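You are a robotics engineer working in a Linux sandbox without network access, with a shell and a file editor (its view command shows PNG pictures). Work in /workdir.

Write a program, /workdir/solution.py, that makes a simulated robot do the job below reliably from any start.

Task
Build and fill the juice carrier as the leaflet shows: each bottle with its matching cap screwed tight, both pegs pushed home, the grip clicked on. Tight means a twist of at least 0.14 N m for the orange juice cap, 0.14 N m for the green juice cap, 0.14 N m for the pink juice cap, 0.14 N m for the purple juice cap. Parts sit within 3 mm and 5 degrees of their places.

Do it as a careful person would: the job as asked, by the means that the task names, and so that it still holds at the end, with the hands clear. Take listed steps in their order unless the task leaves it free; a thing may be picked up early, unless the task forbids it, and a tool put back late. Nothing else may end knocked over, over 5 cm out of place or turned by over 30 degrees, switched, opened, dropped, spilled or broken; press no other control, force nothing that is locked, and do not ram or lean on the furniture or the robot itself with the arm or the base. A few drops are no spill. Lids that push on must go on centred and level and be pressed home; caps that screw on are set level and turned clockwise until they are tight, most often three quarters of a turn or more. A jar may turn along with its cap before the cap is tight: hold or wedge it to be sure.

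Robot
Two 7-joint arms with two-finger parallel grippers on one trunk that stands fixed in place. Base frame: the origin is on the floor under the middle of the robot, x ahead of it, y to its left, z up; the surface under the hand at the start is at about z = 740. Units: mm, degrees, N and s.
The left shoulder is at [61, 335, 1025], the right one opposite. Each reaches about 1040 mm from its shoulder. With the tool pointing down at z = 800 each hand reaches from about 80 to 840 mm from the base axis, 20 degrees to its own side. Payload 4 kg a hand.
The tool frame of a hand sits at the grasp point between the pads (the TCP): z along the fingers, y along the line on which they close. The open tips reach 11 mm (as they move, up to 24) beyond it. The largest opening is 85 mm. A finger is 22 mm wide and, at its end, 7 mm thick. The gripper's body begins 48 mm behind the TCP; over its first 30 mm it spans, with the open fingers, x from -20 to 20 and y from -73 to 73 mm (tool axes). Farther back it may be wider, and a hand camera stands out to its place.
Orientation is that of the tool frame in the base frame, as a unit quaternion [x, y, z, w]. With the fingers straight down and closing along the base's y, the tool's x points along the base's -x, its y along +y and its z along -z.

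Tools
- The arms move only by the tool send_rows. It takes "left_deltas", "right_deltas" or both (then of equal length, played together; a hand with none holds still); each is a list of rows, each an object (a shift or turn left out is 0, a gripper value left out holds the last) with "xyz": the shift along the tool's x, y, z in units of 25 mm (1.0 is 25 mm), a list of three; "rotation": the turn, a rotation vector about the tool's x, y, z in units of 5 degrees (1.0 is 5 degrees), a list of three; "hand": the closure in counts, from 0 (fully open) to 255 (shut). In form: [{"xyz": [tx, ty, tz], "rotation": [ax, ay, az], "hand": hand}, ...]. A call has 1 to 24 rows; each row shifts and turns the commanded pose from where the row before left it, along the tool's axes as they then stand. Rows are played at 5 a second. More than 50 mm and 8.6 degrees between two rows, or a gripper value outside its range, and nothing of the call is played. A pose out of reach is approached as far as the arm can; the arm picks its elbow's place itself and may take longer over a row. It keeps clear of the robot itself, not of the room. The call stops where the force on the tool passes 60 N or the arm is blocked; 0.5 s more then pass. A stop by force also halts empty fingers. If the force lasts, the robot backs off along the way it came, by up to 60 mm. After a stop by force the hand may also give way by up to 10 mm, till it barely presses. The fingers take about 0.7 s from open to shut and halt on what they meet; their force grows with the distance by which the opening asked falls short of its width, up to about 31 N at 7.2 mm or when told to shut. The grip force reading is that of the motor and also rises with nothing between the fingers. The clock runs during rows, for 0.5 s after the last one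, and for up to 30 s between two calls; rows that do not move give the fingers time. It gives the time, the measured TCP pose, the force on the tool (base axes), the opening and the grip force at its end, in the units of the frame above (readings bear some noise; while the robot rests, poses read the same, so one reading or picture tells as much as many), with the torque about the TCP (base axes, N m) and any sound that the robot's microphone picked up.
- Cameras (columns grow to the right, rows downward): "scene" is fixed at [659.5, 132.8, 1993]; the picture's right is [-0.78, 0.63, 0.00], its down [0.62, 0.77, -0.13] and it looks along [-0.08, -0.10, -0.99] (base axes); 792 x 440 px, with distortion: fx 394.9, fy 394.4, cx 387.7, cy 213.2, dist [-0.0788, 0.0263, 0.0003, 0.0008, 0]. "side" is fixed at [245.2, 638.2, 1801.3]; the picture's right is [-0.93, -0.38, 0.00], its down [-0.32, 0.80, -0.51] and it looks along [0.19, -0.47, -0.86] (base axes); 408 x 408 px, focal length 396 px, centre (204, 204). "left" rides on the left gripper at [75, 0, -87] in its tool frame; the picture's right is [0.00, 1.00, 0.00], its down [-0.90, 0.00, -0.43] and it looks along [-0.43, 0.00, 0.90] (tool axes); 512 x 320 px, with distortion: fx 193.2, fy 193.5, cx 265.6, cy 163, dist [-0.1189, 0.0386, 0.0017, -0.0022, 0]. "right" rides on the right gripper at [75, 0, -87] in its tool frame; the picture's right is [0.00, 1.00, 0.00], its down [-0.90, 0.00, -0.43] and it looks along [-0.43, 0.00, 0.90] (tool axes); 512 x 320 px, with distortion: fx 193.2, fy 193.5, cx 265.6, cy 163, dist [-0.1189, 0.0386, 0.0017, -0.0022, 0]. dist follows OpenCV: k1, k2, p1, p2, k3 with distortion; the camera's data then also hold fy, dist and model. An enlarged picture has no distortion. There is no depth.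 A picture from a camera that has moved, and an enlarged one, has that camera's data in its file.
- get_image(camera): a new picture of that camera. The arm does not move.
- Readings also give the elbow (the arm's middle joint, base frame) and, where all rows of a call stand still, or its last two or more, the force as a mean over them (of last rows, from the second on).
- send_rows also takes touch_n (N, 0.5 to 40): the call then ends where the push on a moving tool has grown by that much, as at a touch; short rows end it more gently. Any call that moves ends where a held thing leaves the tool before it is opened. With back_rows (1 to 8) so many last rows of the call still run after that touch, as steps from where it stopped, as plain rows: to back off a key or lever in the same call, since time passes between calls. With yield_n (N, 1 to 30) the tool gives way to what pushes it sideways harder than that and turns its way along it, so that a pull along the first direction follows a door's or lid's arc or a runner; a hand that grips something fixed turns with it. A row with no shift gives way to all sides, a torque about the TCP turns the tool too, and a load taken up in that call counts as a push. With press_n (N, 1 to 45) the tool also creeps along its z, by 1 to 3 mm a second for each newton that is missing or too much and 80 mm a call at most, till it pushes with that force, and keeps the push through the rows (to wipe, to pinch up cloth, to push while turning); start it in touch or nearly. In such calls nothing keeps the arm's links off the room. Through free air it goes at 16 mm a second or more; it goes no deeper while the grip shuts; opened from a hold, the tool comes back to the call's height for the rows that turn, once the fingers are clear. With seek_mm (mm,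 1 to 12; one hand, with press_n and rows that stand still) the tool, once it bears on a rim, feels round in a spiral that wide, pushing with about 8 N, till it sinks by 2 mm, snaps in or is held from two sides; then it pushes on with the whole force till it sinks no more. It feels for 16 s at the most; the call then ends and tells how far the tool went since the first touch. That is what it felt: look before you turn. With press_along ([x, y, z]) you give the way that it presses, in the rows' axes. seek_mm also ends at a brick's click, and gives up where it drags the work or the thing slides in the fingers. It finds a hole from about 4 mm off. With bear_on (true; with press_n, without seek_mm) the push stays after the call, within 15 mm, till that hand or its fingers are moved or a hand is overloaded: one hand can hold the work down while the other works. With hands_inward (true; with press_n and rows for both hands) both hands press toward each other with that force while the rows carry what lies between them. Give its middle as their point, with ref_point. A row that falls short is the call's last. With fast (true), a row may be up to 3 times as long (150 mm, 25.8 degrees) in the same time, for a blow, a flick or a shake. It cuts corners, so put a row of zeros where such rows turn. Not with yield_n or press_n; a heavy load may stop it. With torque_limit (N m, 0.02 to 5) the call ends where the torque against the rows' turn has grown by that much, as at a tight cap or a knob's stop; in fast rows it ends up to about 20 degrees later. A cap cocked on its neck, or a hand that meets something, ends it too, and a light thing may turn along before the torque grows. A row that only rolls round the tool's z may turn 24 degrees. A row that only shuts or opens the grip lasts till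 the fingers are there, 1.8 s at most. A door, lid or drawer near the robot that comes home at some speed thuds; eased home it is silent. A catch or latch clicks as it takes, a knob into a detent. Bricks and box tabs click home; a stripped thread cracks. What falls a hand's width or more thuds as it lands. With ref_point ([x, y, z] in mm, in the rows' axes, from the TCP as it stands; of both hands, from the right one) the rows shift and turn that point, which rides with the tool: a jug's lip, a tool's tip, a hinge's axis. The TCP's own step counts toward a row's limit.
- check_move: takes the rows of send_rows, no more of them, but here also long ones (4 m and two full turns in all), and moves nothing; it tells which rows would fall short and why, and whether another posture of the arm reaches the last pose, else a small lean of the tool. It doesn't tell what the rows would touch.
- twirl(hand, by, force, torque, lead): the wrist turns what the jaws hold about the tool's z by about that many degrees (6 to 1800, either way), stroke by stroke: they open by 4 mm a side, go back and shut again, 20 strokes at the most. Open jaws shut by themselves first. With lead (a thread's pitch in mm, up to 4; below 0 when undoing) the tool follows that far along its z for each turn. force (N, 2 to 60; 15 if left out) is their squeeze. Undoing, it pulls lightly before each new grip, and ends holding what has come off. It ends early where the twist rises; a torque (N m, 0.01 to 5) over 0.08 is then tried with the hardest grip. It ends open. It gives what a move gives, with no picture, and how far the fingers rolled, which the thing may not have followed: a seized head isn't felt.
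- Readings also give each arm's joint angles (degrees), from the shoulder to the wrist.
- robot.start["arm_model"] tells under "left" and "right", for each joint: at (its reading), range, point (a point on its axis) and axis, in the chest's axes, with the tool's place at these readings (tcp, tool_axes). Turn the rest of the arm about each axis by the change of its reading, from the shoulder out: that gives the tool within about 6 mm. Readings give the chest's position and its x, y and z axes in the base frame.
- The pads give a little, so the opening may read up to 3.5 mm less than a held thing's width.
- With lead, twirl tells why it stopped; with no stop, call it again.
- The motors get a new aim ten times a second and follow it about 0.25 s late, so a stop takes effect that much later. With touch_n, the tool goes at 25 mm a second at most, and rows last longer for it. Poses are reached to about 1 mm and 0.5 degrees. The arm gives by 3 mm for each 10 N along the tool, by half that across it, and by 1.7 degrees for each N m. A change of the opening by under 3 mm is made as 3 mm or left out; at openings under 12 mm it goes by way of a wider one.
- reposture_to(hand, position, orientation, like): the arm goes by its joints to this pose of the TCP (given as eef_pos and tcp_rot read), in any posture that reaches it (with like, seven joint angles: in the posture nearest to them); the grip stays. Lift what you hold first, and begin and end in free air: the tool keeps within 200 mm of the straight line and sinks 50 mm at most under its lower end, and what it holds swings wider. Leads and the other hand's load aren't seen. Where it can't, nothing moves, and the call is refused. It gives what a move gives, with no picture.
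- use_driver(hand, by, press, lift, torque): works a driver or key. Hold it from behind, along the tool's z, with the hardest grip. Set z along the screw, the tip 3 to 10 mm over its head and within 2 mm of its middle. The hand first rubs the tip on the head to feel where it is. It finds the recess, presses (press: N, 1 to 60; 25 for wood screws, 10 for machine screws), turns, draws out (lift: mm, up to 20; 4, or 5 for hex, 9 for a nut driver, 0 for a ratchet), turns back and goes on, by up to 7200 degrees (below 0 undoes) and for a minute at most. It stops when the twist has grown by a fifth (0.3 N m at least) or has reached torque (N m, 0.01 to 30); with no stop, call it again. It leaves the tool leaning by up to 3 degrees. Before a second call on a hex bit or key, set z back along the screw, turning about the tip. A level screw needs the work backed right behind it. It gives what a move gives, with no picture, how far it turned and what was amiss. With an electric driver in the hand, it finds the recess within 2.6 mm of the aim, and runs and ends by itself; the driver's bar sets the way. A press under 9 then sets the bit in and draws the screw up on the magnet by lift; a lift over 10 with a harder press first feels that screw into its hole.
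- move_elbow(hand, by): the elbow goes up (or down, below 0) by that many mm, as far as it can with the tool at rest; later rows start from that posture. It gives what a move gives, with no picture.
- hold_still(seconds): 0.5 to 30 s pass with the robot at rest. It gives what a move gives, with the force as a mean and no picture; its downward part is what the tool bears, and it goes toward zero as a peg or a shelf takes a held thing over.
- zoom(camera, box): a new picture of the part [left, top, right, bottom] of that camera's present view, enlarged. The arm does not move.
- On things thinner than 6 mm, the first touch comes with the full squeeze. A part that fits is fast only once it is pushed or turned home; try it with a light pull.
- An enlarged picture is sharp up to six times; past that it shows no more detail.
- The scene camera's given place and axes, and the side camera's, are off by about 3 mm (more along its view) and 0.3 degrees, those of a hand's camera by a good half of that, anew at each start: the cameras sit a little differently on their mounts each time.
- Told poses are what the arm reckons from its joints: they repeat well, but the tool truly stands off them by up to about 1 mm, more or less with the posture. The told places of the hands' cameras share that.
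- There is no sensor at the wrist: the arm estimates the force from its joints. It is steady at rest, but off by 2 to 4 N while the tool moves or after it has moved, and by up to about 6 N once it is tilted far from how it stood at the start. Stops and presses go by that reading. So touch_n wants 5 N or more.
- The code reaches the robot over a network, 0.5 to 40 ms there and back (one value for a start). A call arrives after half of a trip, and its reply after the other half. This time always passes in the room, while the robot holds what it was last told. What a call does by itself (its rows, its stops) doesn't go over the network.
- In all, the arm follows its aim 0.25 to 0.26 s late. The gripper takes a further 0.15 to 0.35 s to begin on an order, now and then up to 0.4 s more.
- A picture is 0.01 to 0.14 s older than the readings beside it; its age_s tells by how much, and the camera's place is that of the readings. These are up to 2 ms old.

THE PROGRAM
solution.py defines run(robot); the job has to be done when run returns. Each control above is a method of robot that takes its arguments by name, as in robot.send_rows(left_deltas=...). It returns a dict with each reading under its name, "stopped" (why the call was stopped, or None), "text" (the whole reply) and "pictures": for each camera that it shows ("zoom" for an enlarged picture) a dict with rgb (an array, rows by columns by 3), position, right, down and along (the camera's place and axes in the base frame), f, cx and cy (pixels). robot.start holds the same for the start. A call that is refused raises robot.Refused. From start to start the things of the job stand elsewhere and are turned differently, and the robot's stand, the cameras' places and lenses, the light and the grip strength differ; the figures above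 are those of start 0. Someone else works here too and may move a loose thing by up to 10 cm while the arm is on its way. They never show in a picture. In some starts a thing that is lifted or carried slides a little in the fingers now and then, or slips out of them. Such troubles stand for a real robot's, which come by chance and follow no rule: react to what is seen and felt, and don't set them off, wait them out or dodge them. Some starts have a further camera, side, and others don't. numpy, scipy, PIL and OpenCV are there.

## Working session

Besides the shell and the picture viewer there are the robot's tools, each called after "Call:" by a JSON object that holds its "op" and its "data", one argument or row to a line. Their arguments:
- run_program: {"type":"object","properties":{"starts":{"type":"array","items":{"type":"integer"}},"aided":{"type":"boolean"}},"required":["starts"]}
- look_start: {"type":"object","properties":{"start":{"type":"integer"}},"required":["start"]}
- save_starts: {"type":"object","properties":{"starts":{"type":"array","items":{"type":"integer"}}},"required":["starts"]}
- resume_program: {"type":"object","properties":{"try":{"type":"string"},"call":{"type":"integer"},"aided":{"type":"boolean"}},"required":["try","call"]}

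Start 0 reads:
clock: 0.0
left_eef_pos: [446.6, 108.3, 1033.2]
left_tcp_rot: [0.0, 1.0, 0.0, 0.0]
left_wrist_force: [0.0, 0.0, 0.0]
left_moment: [0.0, 0.0, 0.0]
left_finger_gap: 85.1
left_gripper_force: 0.1
left_joint angles: [6.4, 23.4, -34.8, 83.8, 13.5, 76.9, 138.0]
left_elbow: [223.0, 317.8, 1411.9]
right_eef_pos: [408.4, -211.4, 1093.0]
right_tcp_rot: [-0.001, 1.0, 0.0, 0.001]
right_wrist_force: [0.0, 0.0, 0.0]
right_moment: [0.0, 0.0, 0.0]
right_finger_gap: 85.1
right_gripper_force: 0.1
right_joint angles: [-34.2, 20.4, -73.7, 88.1, 19.6, 86.1, 140.3]
right_elbow: [171.0, -416.9, 1421.1]
chest position: [0.1, -0.1, 1024.9]
chest axes: [[1.0, 0.0004, 0.0], [-0.0004, 1.0, 0.0], [0.0, 0.0, 1.0]]
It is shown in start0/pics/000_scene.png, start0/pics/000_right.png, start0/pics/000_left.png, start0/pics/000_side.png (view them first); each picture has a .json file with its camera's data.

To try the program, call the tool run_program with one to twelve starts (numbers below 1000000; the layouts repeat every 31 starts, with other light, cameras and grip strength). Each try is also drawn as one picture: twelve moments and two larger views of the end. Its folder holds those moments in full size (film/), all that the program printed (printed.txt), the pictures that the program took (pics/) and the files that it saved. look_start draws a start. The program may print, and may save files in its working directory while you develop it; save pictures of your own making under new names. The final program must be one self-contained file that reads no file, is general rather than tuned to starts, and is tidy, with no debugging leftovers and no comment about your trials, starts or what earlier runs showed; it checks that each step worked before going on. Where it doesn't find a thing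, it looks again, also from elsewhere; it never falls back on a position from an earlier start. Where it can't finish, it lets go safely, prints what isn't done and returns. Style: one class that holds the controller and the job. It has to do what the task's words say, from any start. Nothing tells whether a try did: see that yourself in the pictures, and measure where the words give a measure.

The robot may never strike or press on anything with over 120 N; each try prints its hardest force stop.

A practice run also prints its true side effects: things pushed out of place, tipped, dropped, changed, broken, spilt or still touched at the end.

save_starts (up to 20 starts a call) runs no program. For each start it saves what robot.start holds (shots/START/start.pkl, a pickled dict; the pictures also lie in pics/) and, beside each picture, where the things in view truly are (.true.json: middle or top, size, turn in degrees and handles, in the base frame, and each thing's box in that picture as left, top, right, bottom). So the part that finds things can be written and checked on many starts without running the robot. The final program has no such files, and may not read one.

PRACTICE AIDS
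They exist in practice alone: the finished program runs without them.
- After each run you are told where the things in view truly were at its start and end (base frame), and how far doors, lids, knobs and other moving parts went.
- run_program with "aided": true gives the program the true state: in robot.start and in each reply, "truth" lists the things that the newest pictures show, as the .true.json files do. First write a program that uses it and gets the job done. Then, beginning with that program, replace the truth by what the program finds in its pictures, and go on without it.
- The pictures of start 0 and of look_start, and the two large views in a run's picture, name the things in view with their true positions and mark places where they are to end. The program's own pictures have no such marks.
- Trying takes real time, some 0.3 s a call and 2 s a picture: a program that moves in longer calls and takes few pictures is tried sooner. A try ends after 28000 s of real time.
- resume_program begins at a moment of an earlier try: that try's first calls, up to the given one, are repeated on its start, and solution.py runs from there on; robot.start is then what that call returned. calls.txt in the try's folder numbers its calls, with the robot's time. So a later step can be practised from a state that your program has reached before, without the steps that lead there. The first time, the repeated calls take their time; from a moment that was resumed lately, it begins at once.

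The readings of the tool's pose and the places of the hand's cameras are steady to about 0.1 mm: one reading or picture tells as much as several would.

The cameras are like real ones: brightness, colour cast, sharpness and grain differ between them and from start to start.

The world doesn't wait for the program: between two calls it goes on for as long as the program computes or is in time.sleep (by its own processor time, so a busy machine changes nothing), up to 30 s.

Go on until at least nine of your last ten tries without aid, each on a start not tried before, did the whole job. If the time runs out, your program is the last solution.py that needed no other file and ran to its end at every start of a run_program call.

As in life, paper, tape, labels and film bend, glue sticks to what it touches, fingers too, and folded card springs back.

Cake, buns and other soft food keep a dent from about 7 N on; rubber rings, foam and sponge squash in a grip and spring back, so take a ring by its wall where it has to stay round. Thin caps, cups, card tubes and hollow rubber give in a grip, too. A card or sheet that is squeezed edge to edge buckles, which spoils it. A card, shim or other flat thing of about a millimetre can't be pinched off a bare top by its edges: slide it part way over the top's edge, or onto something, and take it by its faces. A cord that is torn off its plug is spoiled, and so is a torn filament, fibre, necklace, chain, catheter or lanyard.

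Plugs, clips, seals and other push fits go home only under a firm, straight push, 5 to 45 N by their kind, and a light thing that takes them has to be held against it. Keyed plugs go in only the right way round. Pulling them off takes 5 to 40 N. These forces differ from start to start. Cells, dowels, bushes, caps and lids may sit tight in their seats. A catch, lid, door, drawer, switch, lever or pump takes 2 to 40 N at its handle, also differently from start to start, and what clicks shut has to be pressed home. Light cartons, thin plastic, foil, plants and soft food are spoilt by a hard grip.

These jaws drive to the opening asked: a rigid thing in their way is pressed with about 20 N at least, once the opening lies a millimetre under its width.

```bash
cd /workdir; ls -laR . | head -50; cat start0/pics/*.json; nproc; free -g; python3 -c "import cv2, scipy, numpy; print(cv2.__version__, scipy.__version__, numpy.__version__)"
```

```text
.:
total 16
drwxr-xr-x  4 agent agent 4096 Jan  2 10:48 .
drwxr-xr-x 22 root  root  4096 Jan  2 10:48 ..
drwxr-xr-x  2 agent agent 4096 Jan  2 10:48 pics
drwxr-xr-x  3 agent agent 4096 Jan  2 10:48 start0

./pics:
total 8
drwxr-xr-x 2 agent agent 4096 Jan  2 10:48 .
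drwxr-xr-x 4 agent agent 4096 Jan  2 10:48 ..

./start0:
total 12
drwxr-xr-x 3 agent agent 4096 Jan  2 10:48 .
drwxr-xr-x 4 agent agent 4096 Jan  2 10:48 ..
drwxr-xr-x 2 agent agent 4096 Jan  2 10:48 pics

./start0/pics:
total 1284
drwxr-xr-x 2 agent agent   4096 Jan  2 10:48 .
drwxr-xr-x 3 agent agent   4096 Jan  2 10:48 ..
-rw-r--r-- 1 agent agent    273 Jan  1  1970 000_left.json
-rw-r--r-- 1 agent agent 266583 Jan  1  1970 000_left.png
-rw-r--r-- 1 agent agent    271 Jan  1  1970 000_right.json
-rw-r--r-- 1 agent agent 212874 Jan  1  1970 000_right.png
-rw-r--r-- 1 agent agent    274 Jan  1  1970 000_scene.json
-rw-r--r-- 1 agent agent 523361 Jan  1  1970 000_scene.png
-rw-r--r-- 1 agent agent    195 Jan  1  1970 000_side.json
-rw-r--r-- 1 agent agent 282130 Jan  1  1970 000_side.png
{"position": [372.1, 107.7, 1119.5], "right": [-0.001, 1.0, -0.0012], "down": [0.9024, 0.0014, 0.4309], "along": [0.4309, -0.0007, -0.9024], "f": 193.2, "cx": 265.6, "cy": 163.0, "fy": 193.5, "dist": [-0.1189, 0.0386, 0.0017, -0.0022, 0], "model": "radial", "age_s": 0.036}{"position": [334.2, -211.1, 1180.8], "right": [-0.0015, 1.0, -0.0008], "down": [0.9017, 0.0017, 0.4323], "along": [0.4323, 0.0, -0.9017], "f": 193.2, "cx": 265.6, "cy": 163.0, "fy": 193.5, "dist": [-0.1189, 0.0386, 0.0017, -0.0022, 0], "model": "radial", "age_s": 0.033}{"position": [659.5, 132.8, 1993.0], "right": [-0.7789, 0.6271, 0.0], "down": [0.6222, 0.7728, -0.1251], "along": [-0.0785, -0.0975, -0.9921], "f": 394.9, "cx": 387.7, "cy": 213.2, "fy": 394.4, "dist": [-0.0788, 0.0263, 0.0003, 0.0008, 0], "model": "radial", "age_s": 0.048}{"position": [245.2, 638.2, 1801.3], "right": [-0.927, -0.3751, 0.0], "down": [-0.3223, 0.7967, -0.5113], "along": [0.1918, -0.474, -0.8594], "f": 396.4, "cx": 204.0, "cy": 204.0, "age_s":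 0.057}2
               total        used        free      shared  buff/cache   available
Mem:               3           0           3           0           0           3
Swap:              0           0           0
4.12.0 1.16.1 2.3.5
```

View /workdir/start0/pics/000_scene.png

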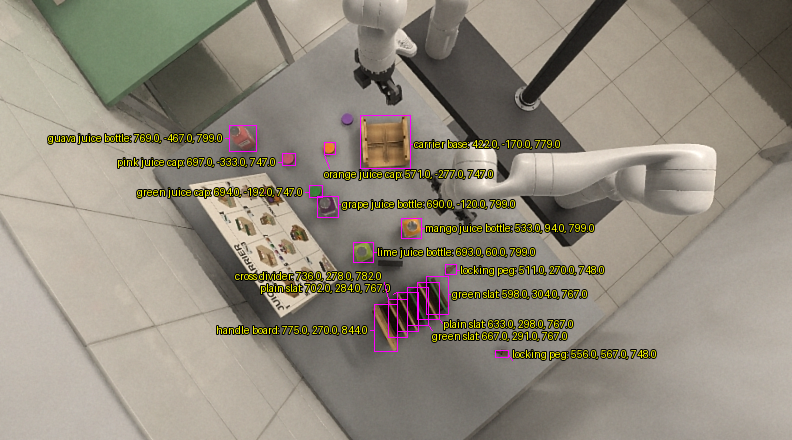

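View /workdir/start0/pics/000_right.png

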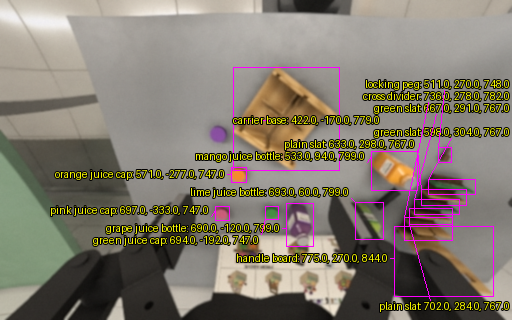

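View /workdir/start0/pics/000_left.png

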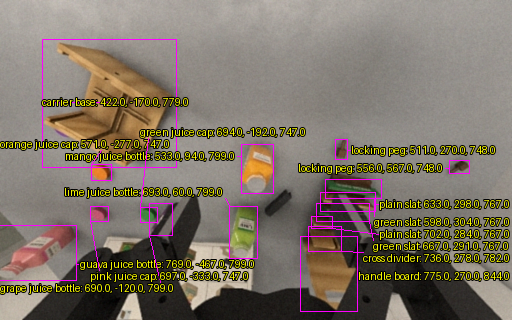

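View /workdir/start0/pics/000_side.png

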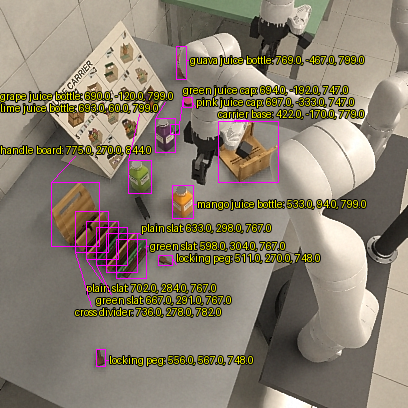

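Call:
{"op": "save_starts", "data": {
  "starts": [0,1,2,3,4,5,6,7,8,9,10,11]
}}

```text
shots/0: start.pkl, pics/000_scene.true.json, pics/000_right.true.json, pics/000_left.true.json, pics/000_side.true.json
shots/1: start.pkl, pics/000_scene.true.json, pics/000_right.true.json, pics/000_left.true.json, pics/000_side.true.json
shots/2: start.pkl, pics/000_scene.true.json, pics/000_right.true.json, pics/000_left.true.json, pics/000_side.true.json
shots/3: start.pkl, pics/000_scene.true.json, pics/000_right.true.json, pics/000_left.true.json, pics/000_side.true.json
shots/4: start.pkl, pics/000_scene.true.json, pics/000_right.true.json, pics/000_left.true.json, pics/000_side.true.json
shots/5: start.pkl, pics/000_scene.true.json, pics/000_right.true.json, pics/000_left.true.json, pics/000_side.true.json
shots/6: start.pkl, pics/000_scene.true.json, pics/000_right.true.json, pics/000_left.true.json, pics/000_side.true.json
shots/7: start.pkl, pics/000_scene.true.json, pics/000_right.true.json, pics/000_left.true.json, pics/000_side.true.json
shots/8: start.pkl, pics/000_scene.true.json, pics/000_right.true.json, pics/000_left.true.json, pics/000_side.true.json
shots/9: start.pkl, pics/000_scene.true.json, pics/000_right.true.json, pics/000_left.true.json, pics/000_side.true.json
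shots/10: start.pkl, pics/000_scene.true.json, pics/000_right.true.json, pics/000_left.true.json, pics/000_side.true.json
shots/11: start.pkl, pics/000_scene.true.json, pics/000_right.true.json, pics/000_left.true.json, pics/000_side.true.json
```

```bash
cd /workdir; ls -R . | head -60
```

```text
.:
pics
shots
start0

./pics:

./shots:
0
1
10
11
2
3
4
5
6
7
8
9

./shots/0:
pics
start.pkl

./shots/0/pics:
000_left.json
000_left.png
000_left.true.json
000_right.json
000_right.png
000_right.true.json
000_scene.json
000_scene.png
000_scene.true.json
000_side.json
000_side.png
000_side.true.json

./shots/1:
pics
start.pkl

./shots/1/pics:
000_left.json
000_left.png
000_left.true.json
000_right.json
000_right.png
000_right.true.json
000_scene.json
000_scene.png
000_scene.true.json
000_side.json
000_side.png
000_side.true.json

./shots/10:
pics
start.pkl
```

```bash
cd /workdir; cat shots/0/pics/000_scene.true.json; echo; python3 -c "
import pickle
d=pickle.load(open('shots/0/start.pkl','rb'))
for k,v in d.items():
    if k=='pictures':
        for c,p in v.items(): print(c,{a:(b if a!='rgb' else b.shape) for a,b in p.items()})
    else: print(k,':',v)
"
```

```text
{"time_s": 0.0, "things": [{"name": "carrier base", "centre": [422.0, -170.0, 779.0], "size": [143.0, 146.0, 78.0], "yaw": -35.0, "tilt": 0, "foot_top_z": [740.0, 818.0], "box": [360, 115, 410, 168]}, {"name": "plain slat", "centre": [633.0, 298.0, 767.0], "size": [126.0, 6.0, 30.0], "yaw": -101.0, "tilt": 0, "foot_top_z": [752.0, 782.0], "box": [417, 282, 439, 319]}, {"name": "green slat", "centre": [598.0, 304.0, 767.0], "size": [126.0, 6.0, 30.0], "yaw": -101.0, "tilt": 0, "foot_top_z": [752.0, 782.0], "box": [426, 276, 448, 314]}, {"name": "plain slat", "centre": [702.0, 284.0, 767.0], "size": [126.0, 6.0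, 30.0], "yaw": -101.0, "tilt": 0, "foot_top_z": [752.0, 782.0], "box": [397, 292, 418, 331]}, {"name": "green slat", "centre": [667.0, 291.0, 767.0], "size": [126.0, 6.0, 30.0], "yaw": -101.0, "tilt": 0, "foot_top_z": [752.0, 782.0], "box": [407, 287, 428, 325]}, {"name": "cross divider", "centre": [736.0, 278.0, 782.0], "size": [116.0, 6.0, 60.0], "yaw": -101.0, "tilt": 0, "foot_top_z": [752.0, 812.0], "box": [388, 299, 407, 337]}, {"name": "handle board", "centre": [775.0, 270.0, 844.0], "size": [126.0, 8.0, 185.0], "yaw": -101.0, "tilt": 0, "foot_top_z": [752.0, 937.0], "box": [374, 304, 397, 351]}, {"name": "locking peg", "centre": [556.0, 567.0, 748.0], "size": [38.0, 16.0, 16.0], "yaw": 132.0, "tilt": 0, "foot_top_z": [740.0, 756.0], "box": [495, 350, 508, 357]}, {"name": "locking peg", "centre": [511.0, 270.0, 748.0], "size": [38.0, 16.0, 16.0], "yaw": -5.0, "tilt": 0, "foot_top_z": [740.0, 756.0], "box": [445, 264, 456, 274]}, {"name": "mango juice bottle", "centre": [533.0, 94.0, 799.0], "size": [48.0, 48.0, 118.0], "yaw": -21.0, "tilt": 0, "foot_top_z": [740.0, 858.0], "box": [401, 218, 421, 238]}, {"name": "lime juice bottle", "centre": [693.0, 60.0, 799.0], "size": [48.0, 48.0, 118.0], "yaw": -17.0, "tilt": 0, "foot_top_z": [740.0, 858.0], "box": [353, 242, 373, 262]}, {"name": "guava juice bottle", "centre": [769.0, -467.0, 799.0], "size": [48.0, 48.0, 118.0], "yaw": 80.0, "tilt": 0, "foot_top_z": [740.0, 858.0], "box": [229, 125, 256, 151]}, {"name": "grape juice bottle", "centre": [690.0, -120.0, 799.0], "size": [48.0, 48.0, 118.0], "yaw": 160.0, "tilt": 0, "foot_top_z": [740.0, 858.0], "box": [317, 196, 338, 217]}, {"name": "orange juice cap", "centre": [571.0, -277.0, 747.0], "size": [37.0, 37.0, 14.0], "yaw": -49.0, "tilt": 0, "foot_top_z": [740.0, 754.0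], "box": [324, 142, 335, 154]}, {"name": "green juice cap", "centre": [694.0, -192.0, 747.0], "size": [37.0, 37.0, 14.0], "yaw": 100.0, "tilt": 0, "foot_top_z": [740.0, 754.0], "box": [309, 185, 322, 197]}, {"name": "pink juice cap", "centre": [697.0, -333.0, 747.0], "size": [37.0, 37.0, 14.0], "yaw": 83.0, "tilt": 0, "foot_top_z": [740.0, 754.0], "box": [282, 153, 295, 165]}]}
stopped : None
text : clock: 0.0
left_eef_pos: [446.6, 108.3, 1033.2]
left_tcp_rot: [0.0, 1.0, 0.0, 0.0]
left_wrist_force: [0.0, 0.0, 0.0]
left_moment: [0.0, 0.0, 0.0]
left_finger_gap: 85.1
left_gripper_force: 0.1
left_joint angles: [6.4, 23.4, -34.8, 83.8, 13.5, 76.9, 138.0]
left_elbow: [223.0, 317.8, 1411.9]
right_eef_pos: [408.4, -211.4, 1093.0]
right_tcp_rot: [-0.001, 1.0, 0.0, 0.001]
right_wrist_force: [0.0, 0.0, 0.0]
right_moment: [0.0, 0.0, 0.0]
right_finger_gap: 85.1
right_gripper_force: 0.1
right_joint angles: [-34.2, 20.4, -73.7, 88.1, 19.6, 86.1, 140.3]
right_elbow: [171.0, -416.9, 1421.1]
chest position: [0.1, -0.1, 1024.9]
chest axes: [[1.0, 0.0004, 0.0], [-0.0004, 1.0, 0.0], [0.0, 0.0, 1.0]]
clock : 0.0
left_eef_pos : [446.6, 108.3, 1033.2]
left_tcp_rot : [0.0, 1.0, 0.0, 0.0]
left_wrist_force : [0.0, 0.0, 0.0]
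left_moment : [0.0, 0.0, 0.0]
left_finger_gap : 85.1
left_gripper_force : 0.1
left_joint angles : [6.4, 23.4, -34.8, 83.8, 13.5, 76.9, 138.0]
left_elbow : [223.0, 317.8, 1411.9]
right_eef_pos : [408.4, -211.4, 1093.0]
right_tcp_rot : [-0.001, 1.0, 0.0, 0.001]
right_wrist_force : [0.0, 0.0, 0.0]
right_moment : [0.0, 0.0, 0.0]
right_finger_gap : 85.1
right_gripper_force : 0.1
right_joint angles : [-34.2, 20.4, -73.7, 88.1, 19.6, 86.1, 140.3]
right_elbow : [171.0, -416.9, 1421.1]
chest position : [0.1, -0.1, 1024.9]
chest axes : [[1.0, 0.0004, 0.0], [-0.0004, 1.0, 0.0], [0.0, 0.0, 1.0]]
scene {'position': array([ 659.5,  132.8, 1993. ]), 'right': array([-0.7789,  0.6271,  0.    ]), 'down': array([ 0.6222,  0.7728, -0.1251]), 'along': array([-0.0785, -0.0975, -0.9921]), 'f': 394.9, 'cx': 387.7, 'cy': 213.2, 'fy': 394.4, 'dist': array([-0.0788,  0.0263,  0.0003,  0.0008,  0.    ]), 'model': 'radial', 'age_s': 0.048, 'rgb': (440, 792, 3)}
right {'position': array([ 334.2, -211.1, 1180.8]), 'right': array([-1.5e-03,  1.0e+00, -8.0e-04]), 'down': array([0.9017, 0.0017, 0.4323]), 'along': array([ 0.4323,  0.    , -0.9017]), 'f': 193.2, 'cx': 265.6, 'cy': 163.0, 'fy': 193.5, 'dist': array([-0.1189,  0.0386,  0.0017, -0.0022,  0.    ]), 'model': 'radial', 'age_s': 0.033, 'rgb': (320, 512, 3)}
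left {'position': array([ 372.1,  107.7, 1119.5]), 'right': array([-0.001 ,  1.    , -0.0012]), 'down': array([0.9024, 0.0014, 0.4309]), 'along': array([ 4.309e-01, -7.000e-04, -9.024e-01]), 'f': 193.2, 'cx': 265.6, 'cy': 163.0, 'fy': 193.5, 'dist': array([-0.1189,  0.0386,  0.0017, -0.0022,  0.    ]), 'model': 'radial', 'age_s': 0.036, 'rgb': (320, 512, 3)}
side {'position': array([ 245.2,  638.2, 1801.3]), 'right': array([-0.927 , -0.3751,  0.    ]), 'down': array([-0.3223,  0.7967, -0.5113]), 'along': array([ 0.1918, -0.474 , -0.8594]), 'f': 396.4, 'cx': 204.0, 'cy': 204.0, 'age_s': 0.057, 'rgb': (408, 408, 3)}
arm_model : {'left': {'at': [6.41, 23.42, -34.82, 83.85, 13.46, 76.94, 137.96], 'range': [[-175.0, 175.0], [-126.0, 126.0], [-175.0, 175.0], [2.0, 145.0], [-175.0, 175.0], [-117.0, 117.0], [-175.0, 175.0]], 'point': [[60.0, 330.0, -128.4], [60.6, 335.3, 0.0], [144.4, 332.3, 193.0], [223.6, 318.2, 387.5], [370.5, 177.4, 341.9], [447.0, 108.1, 317.9], [446.8, 108.0, 150.5]], 'axis': [[0.0, 0.0, -1.0], [0.1116, 0.9938, 0.0], [0.395, -0.0443, 0.9176], [0.6122, 0.7574, -0.2269], [0.7233, -0.6524, -0.2261], [0.6697, 0.7426, -0.0002], [-0.0002, 0.0, -1.0]], 'slides': [False, False, False, False, False, False, False], 'tcp': [446.8, 108.0, 8.4], 'tool_axes': [[-1.0, 0.0001, 0.0002], [0.0001, 1.0, 0.0], [-0.0002, 0.0, -1.0]]}, 'right': {'at': [-34.22, 20.39, -73.66, 88.09, 19.6, 86.12, 140.25], 'range': [[-175.0, 175.0], [-126.0, 126.0], [-175.0, 175.0], [2.0, 145.0], [-175.0, 175.0], [-117.0, 117.0], [-175.0, 175.0]], 'point': [[60.0, -330.0, -128.4], [57.0, -334.4, 0.0], [114.0, -380.9, 197.2], [170.9, -417.5, 396.5], [327.0, -279.7, 384.7], [408.1, -211.9, 377.7], [408.2, -211.7, 210.2]], 'axis': [[0.0, 0.0, 1.0], [0.5623, 0.8269, 0.0], [-0.2882, 0.196, -0.9373], [-0.5856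, 0.7384, 0.3344], [-0.7668, -0.6384, 0.0668], [-0.6399, 0.7685, -0.0003], [-0.0009, -0.0004, 1.0]], 'slides': [False, False, False, False, False, False, False], 'tcp': [408.3, -211.7, 68.2], 'tool_axes': [[-1.0, -0.0005, -0.0009], [-0.0005, 1.0, 0.0004], [0.0009, 0.0004, -1.0]]}}
```

Call:
{"op": "look_start", "data": {
  "start": 1
}}

```text
clock: 0.0
left_eef_pos: [517.4, 305.9, 1030.8]
left_tcp_rot: [0.001, 1.0, -0.001, 0.001]
left_wrist_force: [0.0, 0.0, 0.0]
left_moment: [0.0, 0.0, 0.0]
left_finger_gap: 85.1
left_gripper_force: 0.0
left_joint angles: [-34.5, 35.7, -66.8, 81.3, 32.6, 83.9, 148.6]
left_elbow: [253.0, 474.0, 1370.0]
right_eef_pos: [523.6, -143.6, 1001.8]
right_tcp_rot: [-0.002, 1.0, 0.002, 0.0]
right_wrist_force: [0.0, 0.0, 0.0]
right_moment: [0.0, 0.0, 0.0]
right_finger_gap: 85.1
right_gripper_force: 0.0
right_joint angles: [-1.4, 33.5, -40.4, 76.8, 21.4, 77.3, 141.3]
right_elbow: [288.8, -342.1, 1377.9]
chest position: [-0.1, -0.0, 1024.7]
chest axes: [[1.0, 0.0004, 0.0], [-0.0004, 1.0, 0.0], [0.0, 0.0, 1.0]]
pictures: runs/002_start1/pics/000_scene.png, runs/002_start1/pics/000_right.png, runs/002_start1/pics/000_left.png, runs/002_start1/pics/000_side.png
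```

```bash
cd /workdir; mkdir -p tmp; python3 -c "
import cv2, numpy as np
ims=[cv2.imread(f'shots/{i}/pics/000_scene.png') for i in range(12)]
print([im.shape for im in ims])
ims=[cv2.resize(im,(792,440)) for im in ims]
cv2.imwrite('tmp/m0.png',np.vstack([np.hstack(ims[0:2]),np.hstack(ims[2:4]),np.hstack(ims[4:6])]))
cv2.imwrite('tmp/m1.png',np.vstack([np.hstack(ims[6:8]),np.hstack(ims[8:10]),np.hstack(ims[10:12])]))
"
```

```text
[(440, 792, 3), (440, 792, 3), (440, 792, 3), (440, 792, 3), (440, 792, 3), (440, 792, 3), (440, 792, 3), (440, 792, 3), (440, 792, 3), (440, 792, 3), (440, 792, 3), (440, 792, 3)]
```

View /workdir/tmp/m0.png

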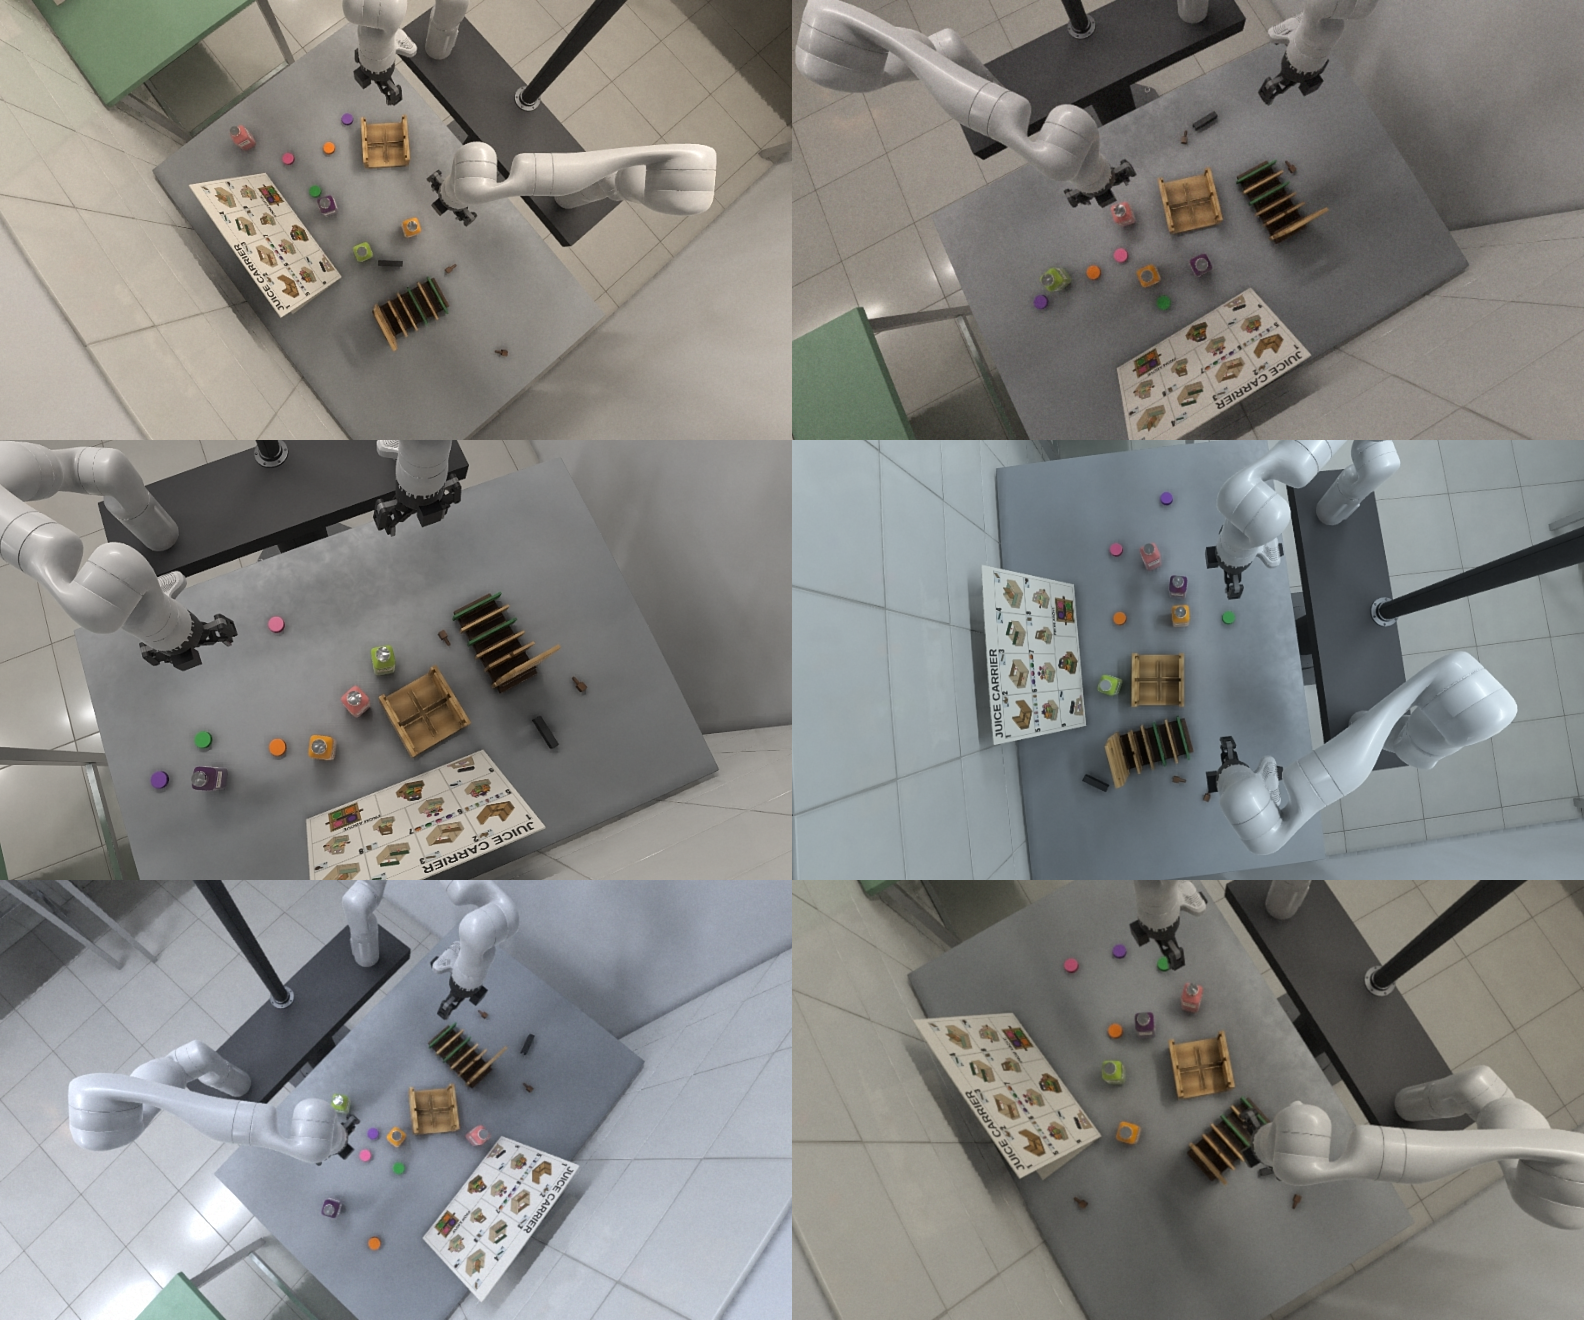

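View /workdir/runs/002_start1/pics/000_scene.png

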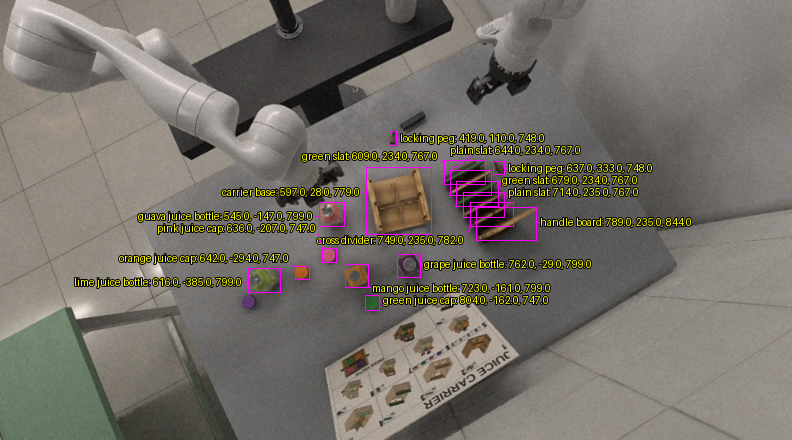

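```bash
cd /workdir; cat > solution.py <<'EOF'
import numpy as np, cv2, pickle
from scipy.spatial.transform import Rotation as R

def proj(p, X):
    d = np.asarray(X,float)-p['position']
    x,y,z = d@p['right'], d@p['down'], d@p['along']
    x/=z; y/=z
    if 'dist' in p:
        k1,k2,p1,p2,k3=p['dist']; r2=x*x+y*y
        s=1+k1*r2+k2*r2*r2
        x,y=x*s+2*p1*x*y+p2*(r2+2*x*x), y*s+p1*(r2+2*y*y)+2*p2*x*y
    return np.array([p['cx']+p['f']*x, p['cy']+p.get('fy',p['f'])*y])

def run(robot):
    st=robot.start
    sc=st['pictures']['scene']
    def z(name,cam,box):
        r=robot.zoom(camera=cam,box=[int(b) for b in box])
        p=r['pictures']['zoom']
        print(name,p['rgb'].shape,{k:v for k,v in p.items() if k!='rgb'})
        print(r['text'])
        cv2.imwrite(name+'.png',p['rgb'][:,:,::-1])
    z('leaf','scene',[180,165,350,325])
    z('base','scene',[345,100,425,180])
    z('rack','scene',[365,265,460,360])
    z('leaf_side','side',[30,15,180,175])
    z('rack_side','side',[45,175,180,290])
    z('base_side','side',[205,110,290,195])
    z('base_left','left',[30,30,190,175])
    z('base_right','right',[225,60,350,180])
EOF
```

```text
(no output)
```

Call:
{"op": "run_program", "data": {
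  "starts": [0],
  "aided": true
}}

```text
start 0: the program ran to its end; ended at 0 s after 8 calls; force stops 0; side effects: none; picture: runs/003_start0/film.png
truly, at the start (base frame, mm): carrier base middle [422.0, -170.0, 779.0], turned -35.0 degrees; plain slat middle [633.0, 298.0, 767.0], turned -101.0 degrees; green slat middle [598.0, 304.0, 767.0], turned -101.0 degrees; plain slat middle [702.0, 284.0, 767.0], turned -101.0 degrees; green slat middle [667.0, 291.0, 767.0], turned -101.0 degrees; cross divider middle [736.0, 278.0, 782.0], turned -101.0 degrees; handle board middle [775.0, 270.0, 844.0], turned -101.0 degrees; locking peg middle [556.0, 567.0, 748.0], turned 132.0 degrees; locking peg middle [511.0, 270.0, 748.0], turned -5.0 degrees; mango juice bottle middle [533.0, 94.0, 799.0], turned -21.0 degrees; lime juice bottle middle [693.0, 60.0, 799.0], turned -17.0 degrees; guava juice bottle middle [769.0, -467.0, 799.0], turned 80.0 degrees; grape juice bottle middle [690.0, -120.0, 799.0], turned 160.0 degrees; orange juice cap middle [571.0, -277.0, 747.0], turned -49.0 degrees; green juice cap middle [694.0, -192.0, 747.0], turned 100.0 degrees; pink juice cap middle [697.0, -333.0, 747.0], turned 83.0 degrees
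truly, at the end (base frame, mm): carrier base middle [422.0, -170.0, 779.0], turned -35.0 degrees; plain slat middle [633.0, 298.0, 767.0], turned -101.0 degrees; green slat middle [598.0, 304.0, 767.0], turned -101.0 degrees; plain slat middle [702.0, 284.0, 767.0], turned -101.0 degrees; green slat middle [667.0, 291.0, 767.0], turned -101.0 degrees; cross divider middle [736.0, 278.0, 782.0], turned -101.0 degrees; handle board middle [775.0, 270.0, 844.0], turned -101.0 degrees; locking peg middle [556.0, 567.0, 748.0], turned 132.0 degrees; locking peg middle [511.0, 270.0, 748.0], turned -5.0 degrees; mango juice bottle middle [533.0, 94.0, 799.0], turned -21.0 degrees; lime juice bottle middle [693.0, 60.0, 799.0], turned -17.0 degrees; guava juice bottle middle [769.0, -467.0, 799.0], turned 80.0 degrees; grape juice bottle middle [690.0, -120.0, 799.0], turned 160.0 degrees; orange juice cap middle [571.0, -277.0, 747.0], turned -49.0 degrees; green juice cap middle [694.0, -192.0, 747.0], turned 100.0 degrees; pink juice cap middle [697.0, -333.0, 747.0], turned 83.0 degrees
leaf (441, 792, 3) {'position': array([ 659.5,  132.8, 1993. ]), 'right': array([-0.7789,  0.6271,  0.    ]), 'down': array([ 0.6222,  0.7728, -0.1251]), 'along': array([-0.0785, -0.0975, -0.9921]), 'f': 1058.8, 'cx': 732.7, 'cy': 132.3, 'age_s': 0.088}
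2.68 times; it has an f, cx and cy of its own
base (441, 792, 3) {'position': array([ 659.5,  132.8, 1993. ]), 'right': array([-0.7789,  0.6271,  0.    ]), 'down': array([ 0.6222,  0.7728, -0.1251]), 'along': array([-0.0785, -0.0975, -0.9921]), 'f': 2151.3, 'cx': 411.1, 'cy': 622.0, 'age_s': 0.062}
5.45 times; it has an f, cx and cy of its own
rack (441, 792, 3) {'position': array([ 659.5,  132.8, 1993. ]), 'right': array([-0.7789,  0.6271,  0.    ]), 'down': array([ 0.6222,  0.7728, -0.1251]), 'along': array([-0.0785, -0.0975, -0.9921]), 'f': 1796.3, 'cx': 281.8, 'cy': -236.3, 'age_s': 0.045}
4.55 times; it has an f, cx and cy of its own
leaf_side (408, 408, 3) {'position': array([ 245.2,  638.2, 1801.3]), 'right': array([-0.927 , -0.3751,  0.    ]), 'down': array([-0.3223,  0.7967, -0.5113]), 'along': array([ 0.1918, -0.474 , -0.8594]), 'f': 1010.8, 'cx': 456.4, 'cy': 481.9, 'age_s': 0.094}
2.55 times; it has an f, cx and cy of its own
rack_side (408, 408, 3) {'position': array([ 245.2,  638.2, 1801.3]), 'right': array([-0.927 , -0.3751,  0.    ]), 'down': array([-0.3223,  0.7967, -0.5113]), 'along': array([ 0.1918, -0.474 , -0.8594]), 'f': 1198.0, 'cx': 480.5, 'cy': 117.9, 'age_s': 0.058}
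3.02 times; it has an f, cx and cy of its own
base_side (408, 408, 3) {'position': array([ 245.2,  638.2, 1801.3]), 'right': array([-0.927 , -0.3751,  0.    ]), 'down': array([-0.3223,  0.7967, -0.5113]), 'along': array([ 0.1918, -0.474 , -0.8594]), 'f': 1902.7, 'cx': -4.8, 'cy': 451.2, 'age_s': 0.088}
4.80 times; it has an f, cx and cy of its own
base_left (320, 512, 3) {'position': array([ 372.2,  107.6, 1119.5]), 'right': array([-7.0e-04,  1.0e+00, -1.1e-03]), 'down': array([0.9024, 0.0011, 0.4309]), 'along': array([ 4.309e-01, -7.000e-04, -9.024e-01]), 'f': 389.4, 'cx': 588.1, 'cy': 294.7, 'age_s': 0.031}
2.02 times; it has an f, cx and cy of its own
base_right (320, 512, 3) {'position': array([ 334.1, -211.1, 1180.8]), 'right': array([-1.2e-03,  1.0e+00, -5.0e-04]), 'down': array([0.9016, 0.0013, 0.4325]), 'along': array([ 4.325e-01,  1.000e-04, -9.016e-01]), 'f': 488.5, 'cx': 195.6, 'cy': 276.1, 'age_s': 0.015}
2.53 times; it has an f, cx and cy of its own
```

```bash
cd /workdir; ls -R runs/003_start0 | head -60; cat runs/003_start0/calls.txt
```

```text
runs/003_start0:
base.png
base_left.png
base_right.png
base_side.png
calls.txt
film
film.png
leaf.png
leaf_side.png
pics
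printed.txt
rack.png
rack_side.png
solution.py

runs/003_start0/film:
00_0s.png
01_0s.png
02_0s.png
03_0s.png
04_0s.png
05_0s.png
06_0s.png
07_0s.png
08_0s.png
09_0s.png
10_0s.png
11_0s.png

runs/003_start0/pics:
000_left.json
000_left.png
000_right.json
000_right.png
000_scene.json
000_scene.png
000_side.json
000_side.png
001_zoom.json
001_zoom.png
002_zoom.json
002_zoom.png
003_zoom.json
003_zoom.png
004_zoom.json
004_zoom.png
005_zoom.json
005_zoom.png
006_zoom.json
006_zoom.png
007_zoom.json
007_zoom.png
008_zoom.json
008_zoom.png
1 0.0 s zoom
2 0.1 s zoom
3 0.1 s zoom
4 0.2 s zoom
5 0.2 s zoom
6 0.2 s zoom
7 0.3 s zoom
8 0.3 s zoom
```

View /workdir/runs/003_start0/film.png

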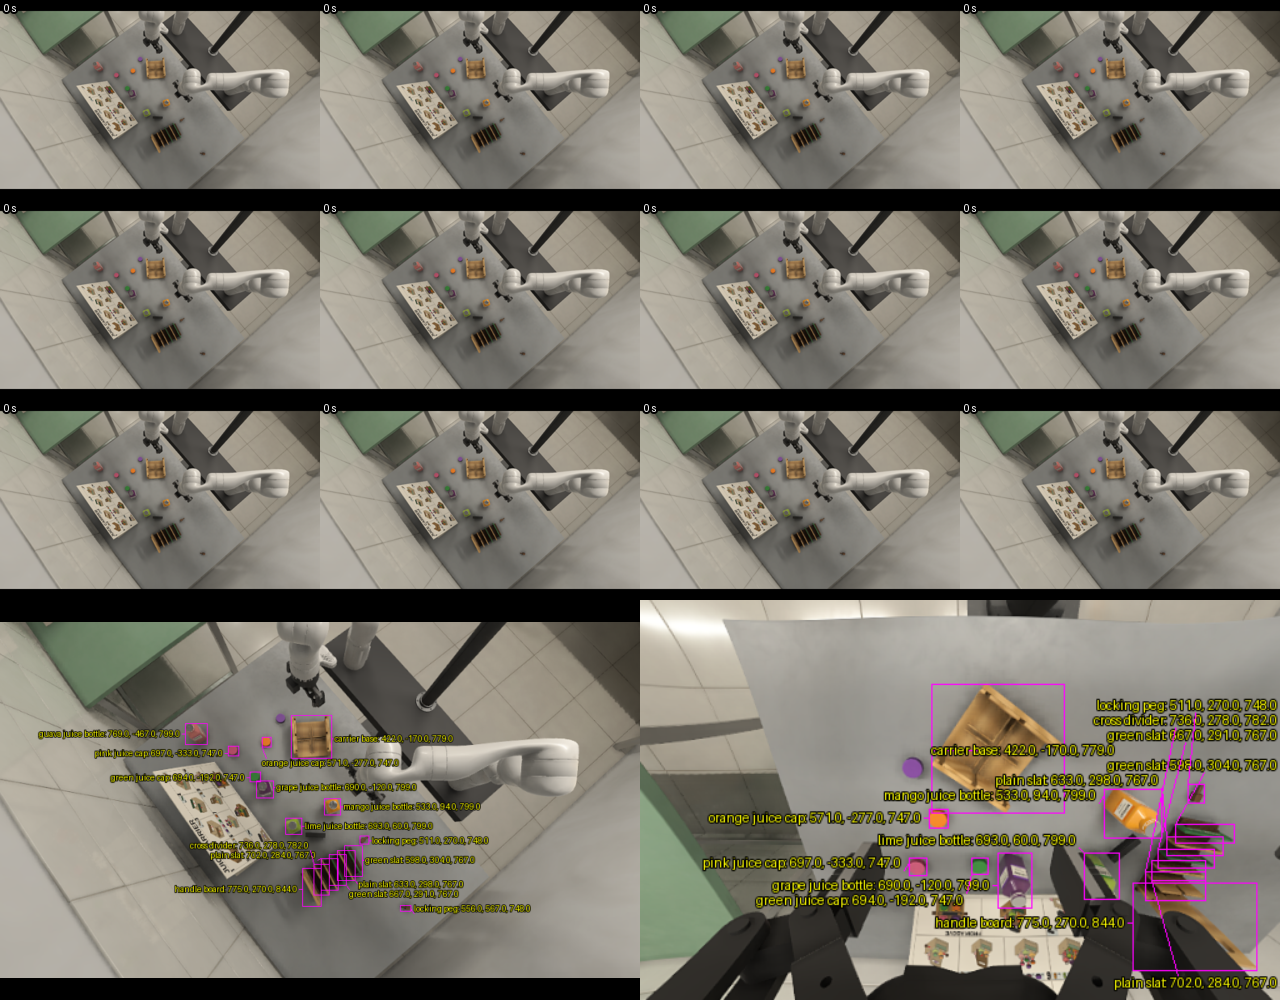

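View /workdir/runs/003_start0/leaf.png

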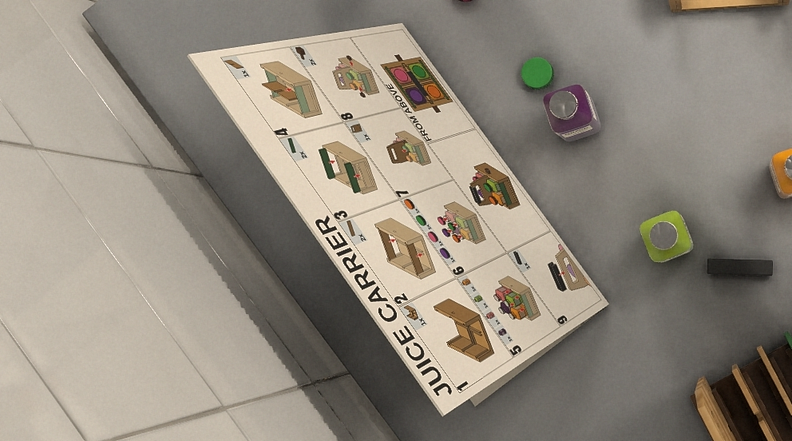

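View /workdir/runs/003_start0/base.png

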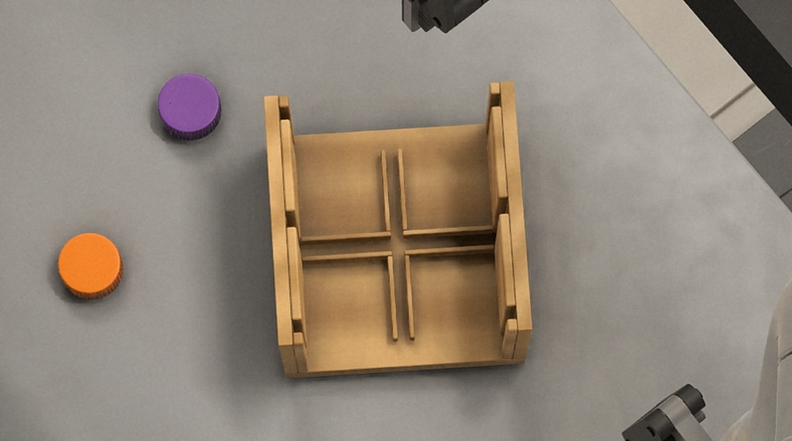

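View /workdir/runs/003_start0/rack.png

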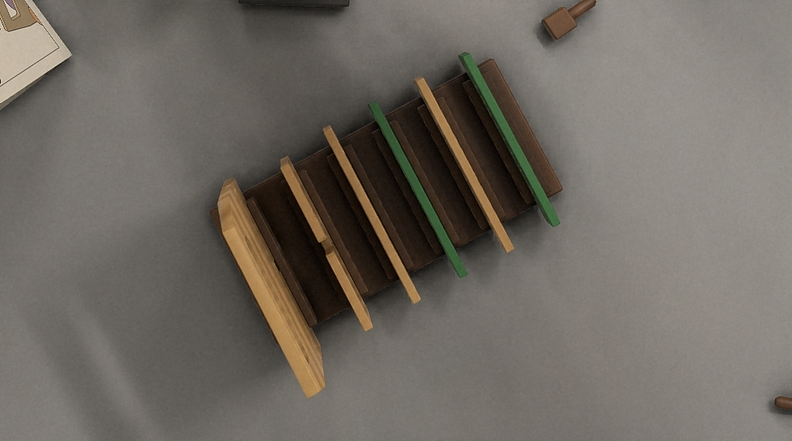

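View /workdir/runs/003_start0/base_left.png

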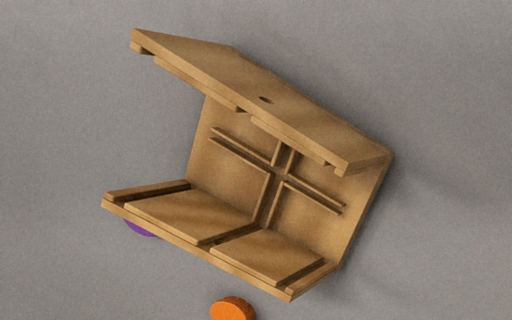

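```bash
cd /workdir; cat > geo.py <<'EOF'
import numpy as np, cv2, json, pickle
def load(path):
    p=json.load(open(path+'.json'))
    for k in ('position','right','down','along','dist'):
        if k in p: p[k]=np.array(p[k],float)
    p['rgb']=cv2.imread(path+'.png')[:,:,::-1].copy()
    return p
def proj(p, X):
    d = np.asarray(X,float)-p['position']
    z=d@p['along']; x=d@p['right']/z; y=d@p['down']/z
    if 'dist' in p:
        k1,k2,p1,p2,k3=p['dist']; r2=x*x+y*y
        s=1+k1*r2+k2*r2*r2
        x,y=x*s+2*p1*x*y+p2*(r2+2*x*x), y*s+p1*(r2+2*y*y)+2*p2*x*y
    return np.stack([p['cx']+p['f']*x, p['cy']+p.get('fy',p['f'])*y],-1)
def ray(p,uv):
    uv=np.asarray(uv,float)
    x=(uv[...,0]-p['cx'])/p['f']; y=(uv[...,1]-p['cy'])/p.get('fy',p['f'])
    if 'dist' in p:
        k1,k2,p1,p2,k3=p['dist']; x0,y0=x,y
        for _ in range(30):
            r2=x*x+y*y; s=1+k1*r2+k2*r2*r2
            x,y=(x0-2*p1*x*y-p2*(r2+2*x*x))/s,(y0-p1*(r2+2*y*y)-2*p2*x*y)/s
    return x[...,None]*p['right']+y[...,None]*p['down']+p['along']
def onz(p,uv,z):
    d=ray(p,uv); t=(z-p['position'][2])/d[...,2]
    return p['position']+t[...,None]*d
def tri(*obs):
    A=np.zeros((3,3)); b=np.zeros(3)
    for p,uv in obs:
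        d=ray(p,uv); d/=np.linalg.norm(d); M=np.eye(3)-np.outer(d,d); A+=M; b+=M@p['position']
    return np.linalg.solve(A,b)
def rect(p,o,u,v,ur,vr,s):
    a=np.arange(ur[0],ur[1],1/s); b=np.arange(vr[0],vr[1],1/s)
    X=np.asarray(o,float)+a[None,:,None]*np.asarray(u,float)+b[:,None,None]*np.asarray(v,float)
    m=proj(p,X).astype(np.float32)
    return cv2.remap(p['rgb'],m[...,0],m[...,1],cv2.INTER_CUBIC)
def save(n,im): cv2.imwrite(n,np.ascontiguousarray(im[:,:,::-1]))
EOF
python3 -c "
from geo import *
a=load('runs/003_start0/pics/001_zoom'); b=load('runs/003_start0/pics/004_zoom')
for uv in [(403,24),(608,305)]: print(onz(a,uv,745))
save('tmp/a.png',cv2.resize(b['rgb'],None,fx=2,fy=2))
"
```

```text
[ 787.44688502 -341.03678473  745.        ]
[800.90399911  76.95664628 745.        ]
```

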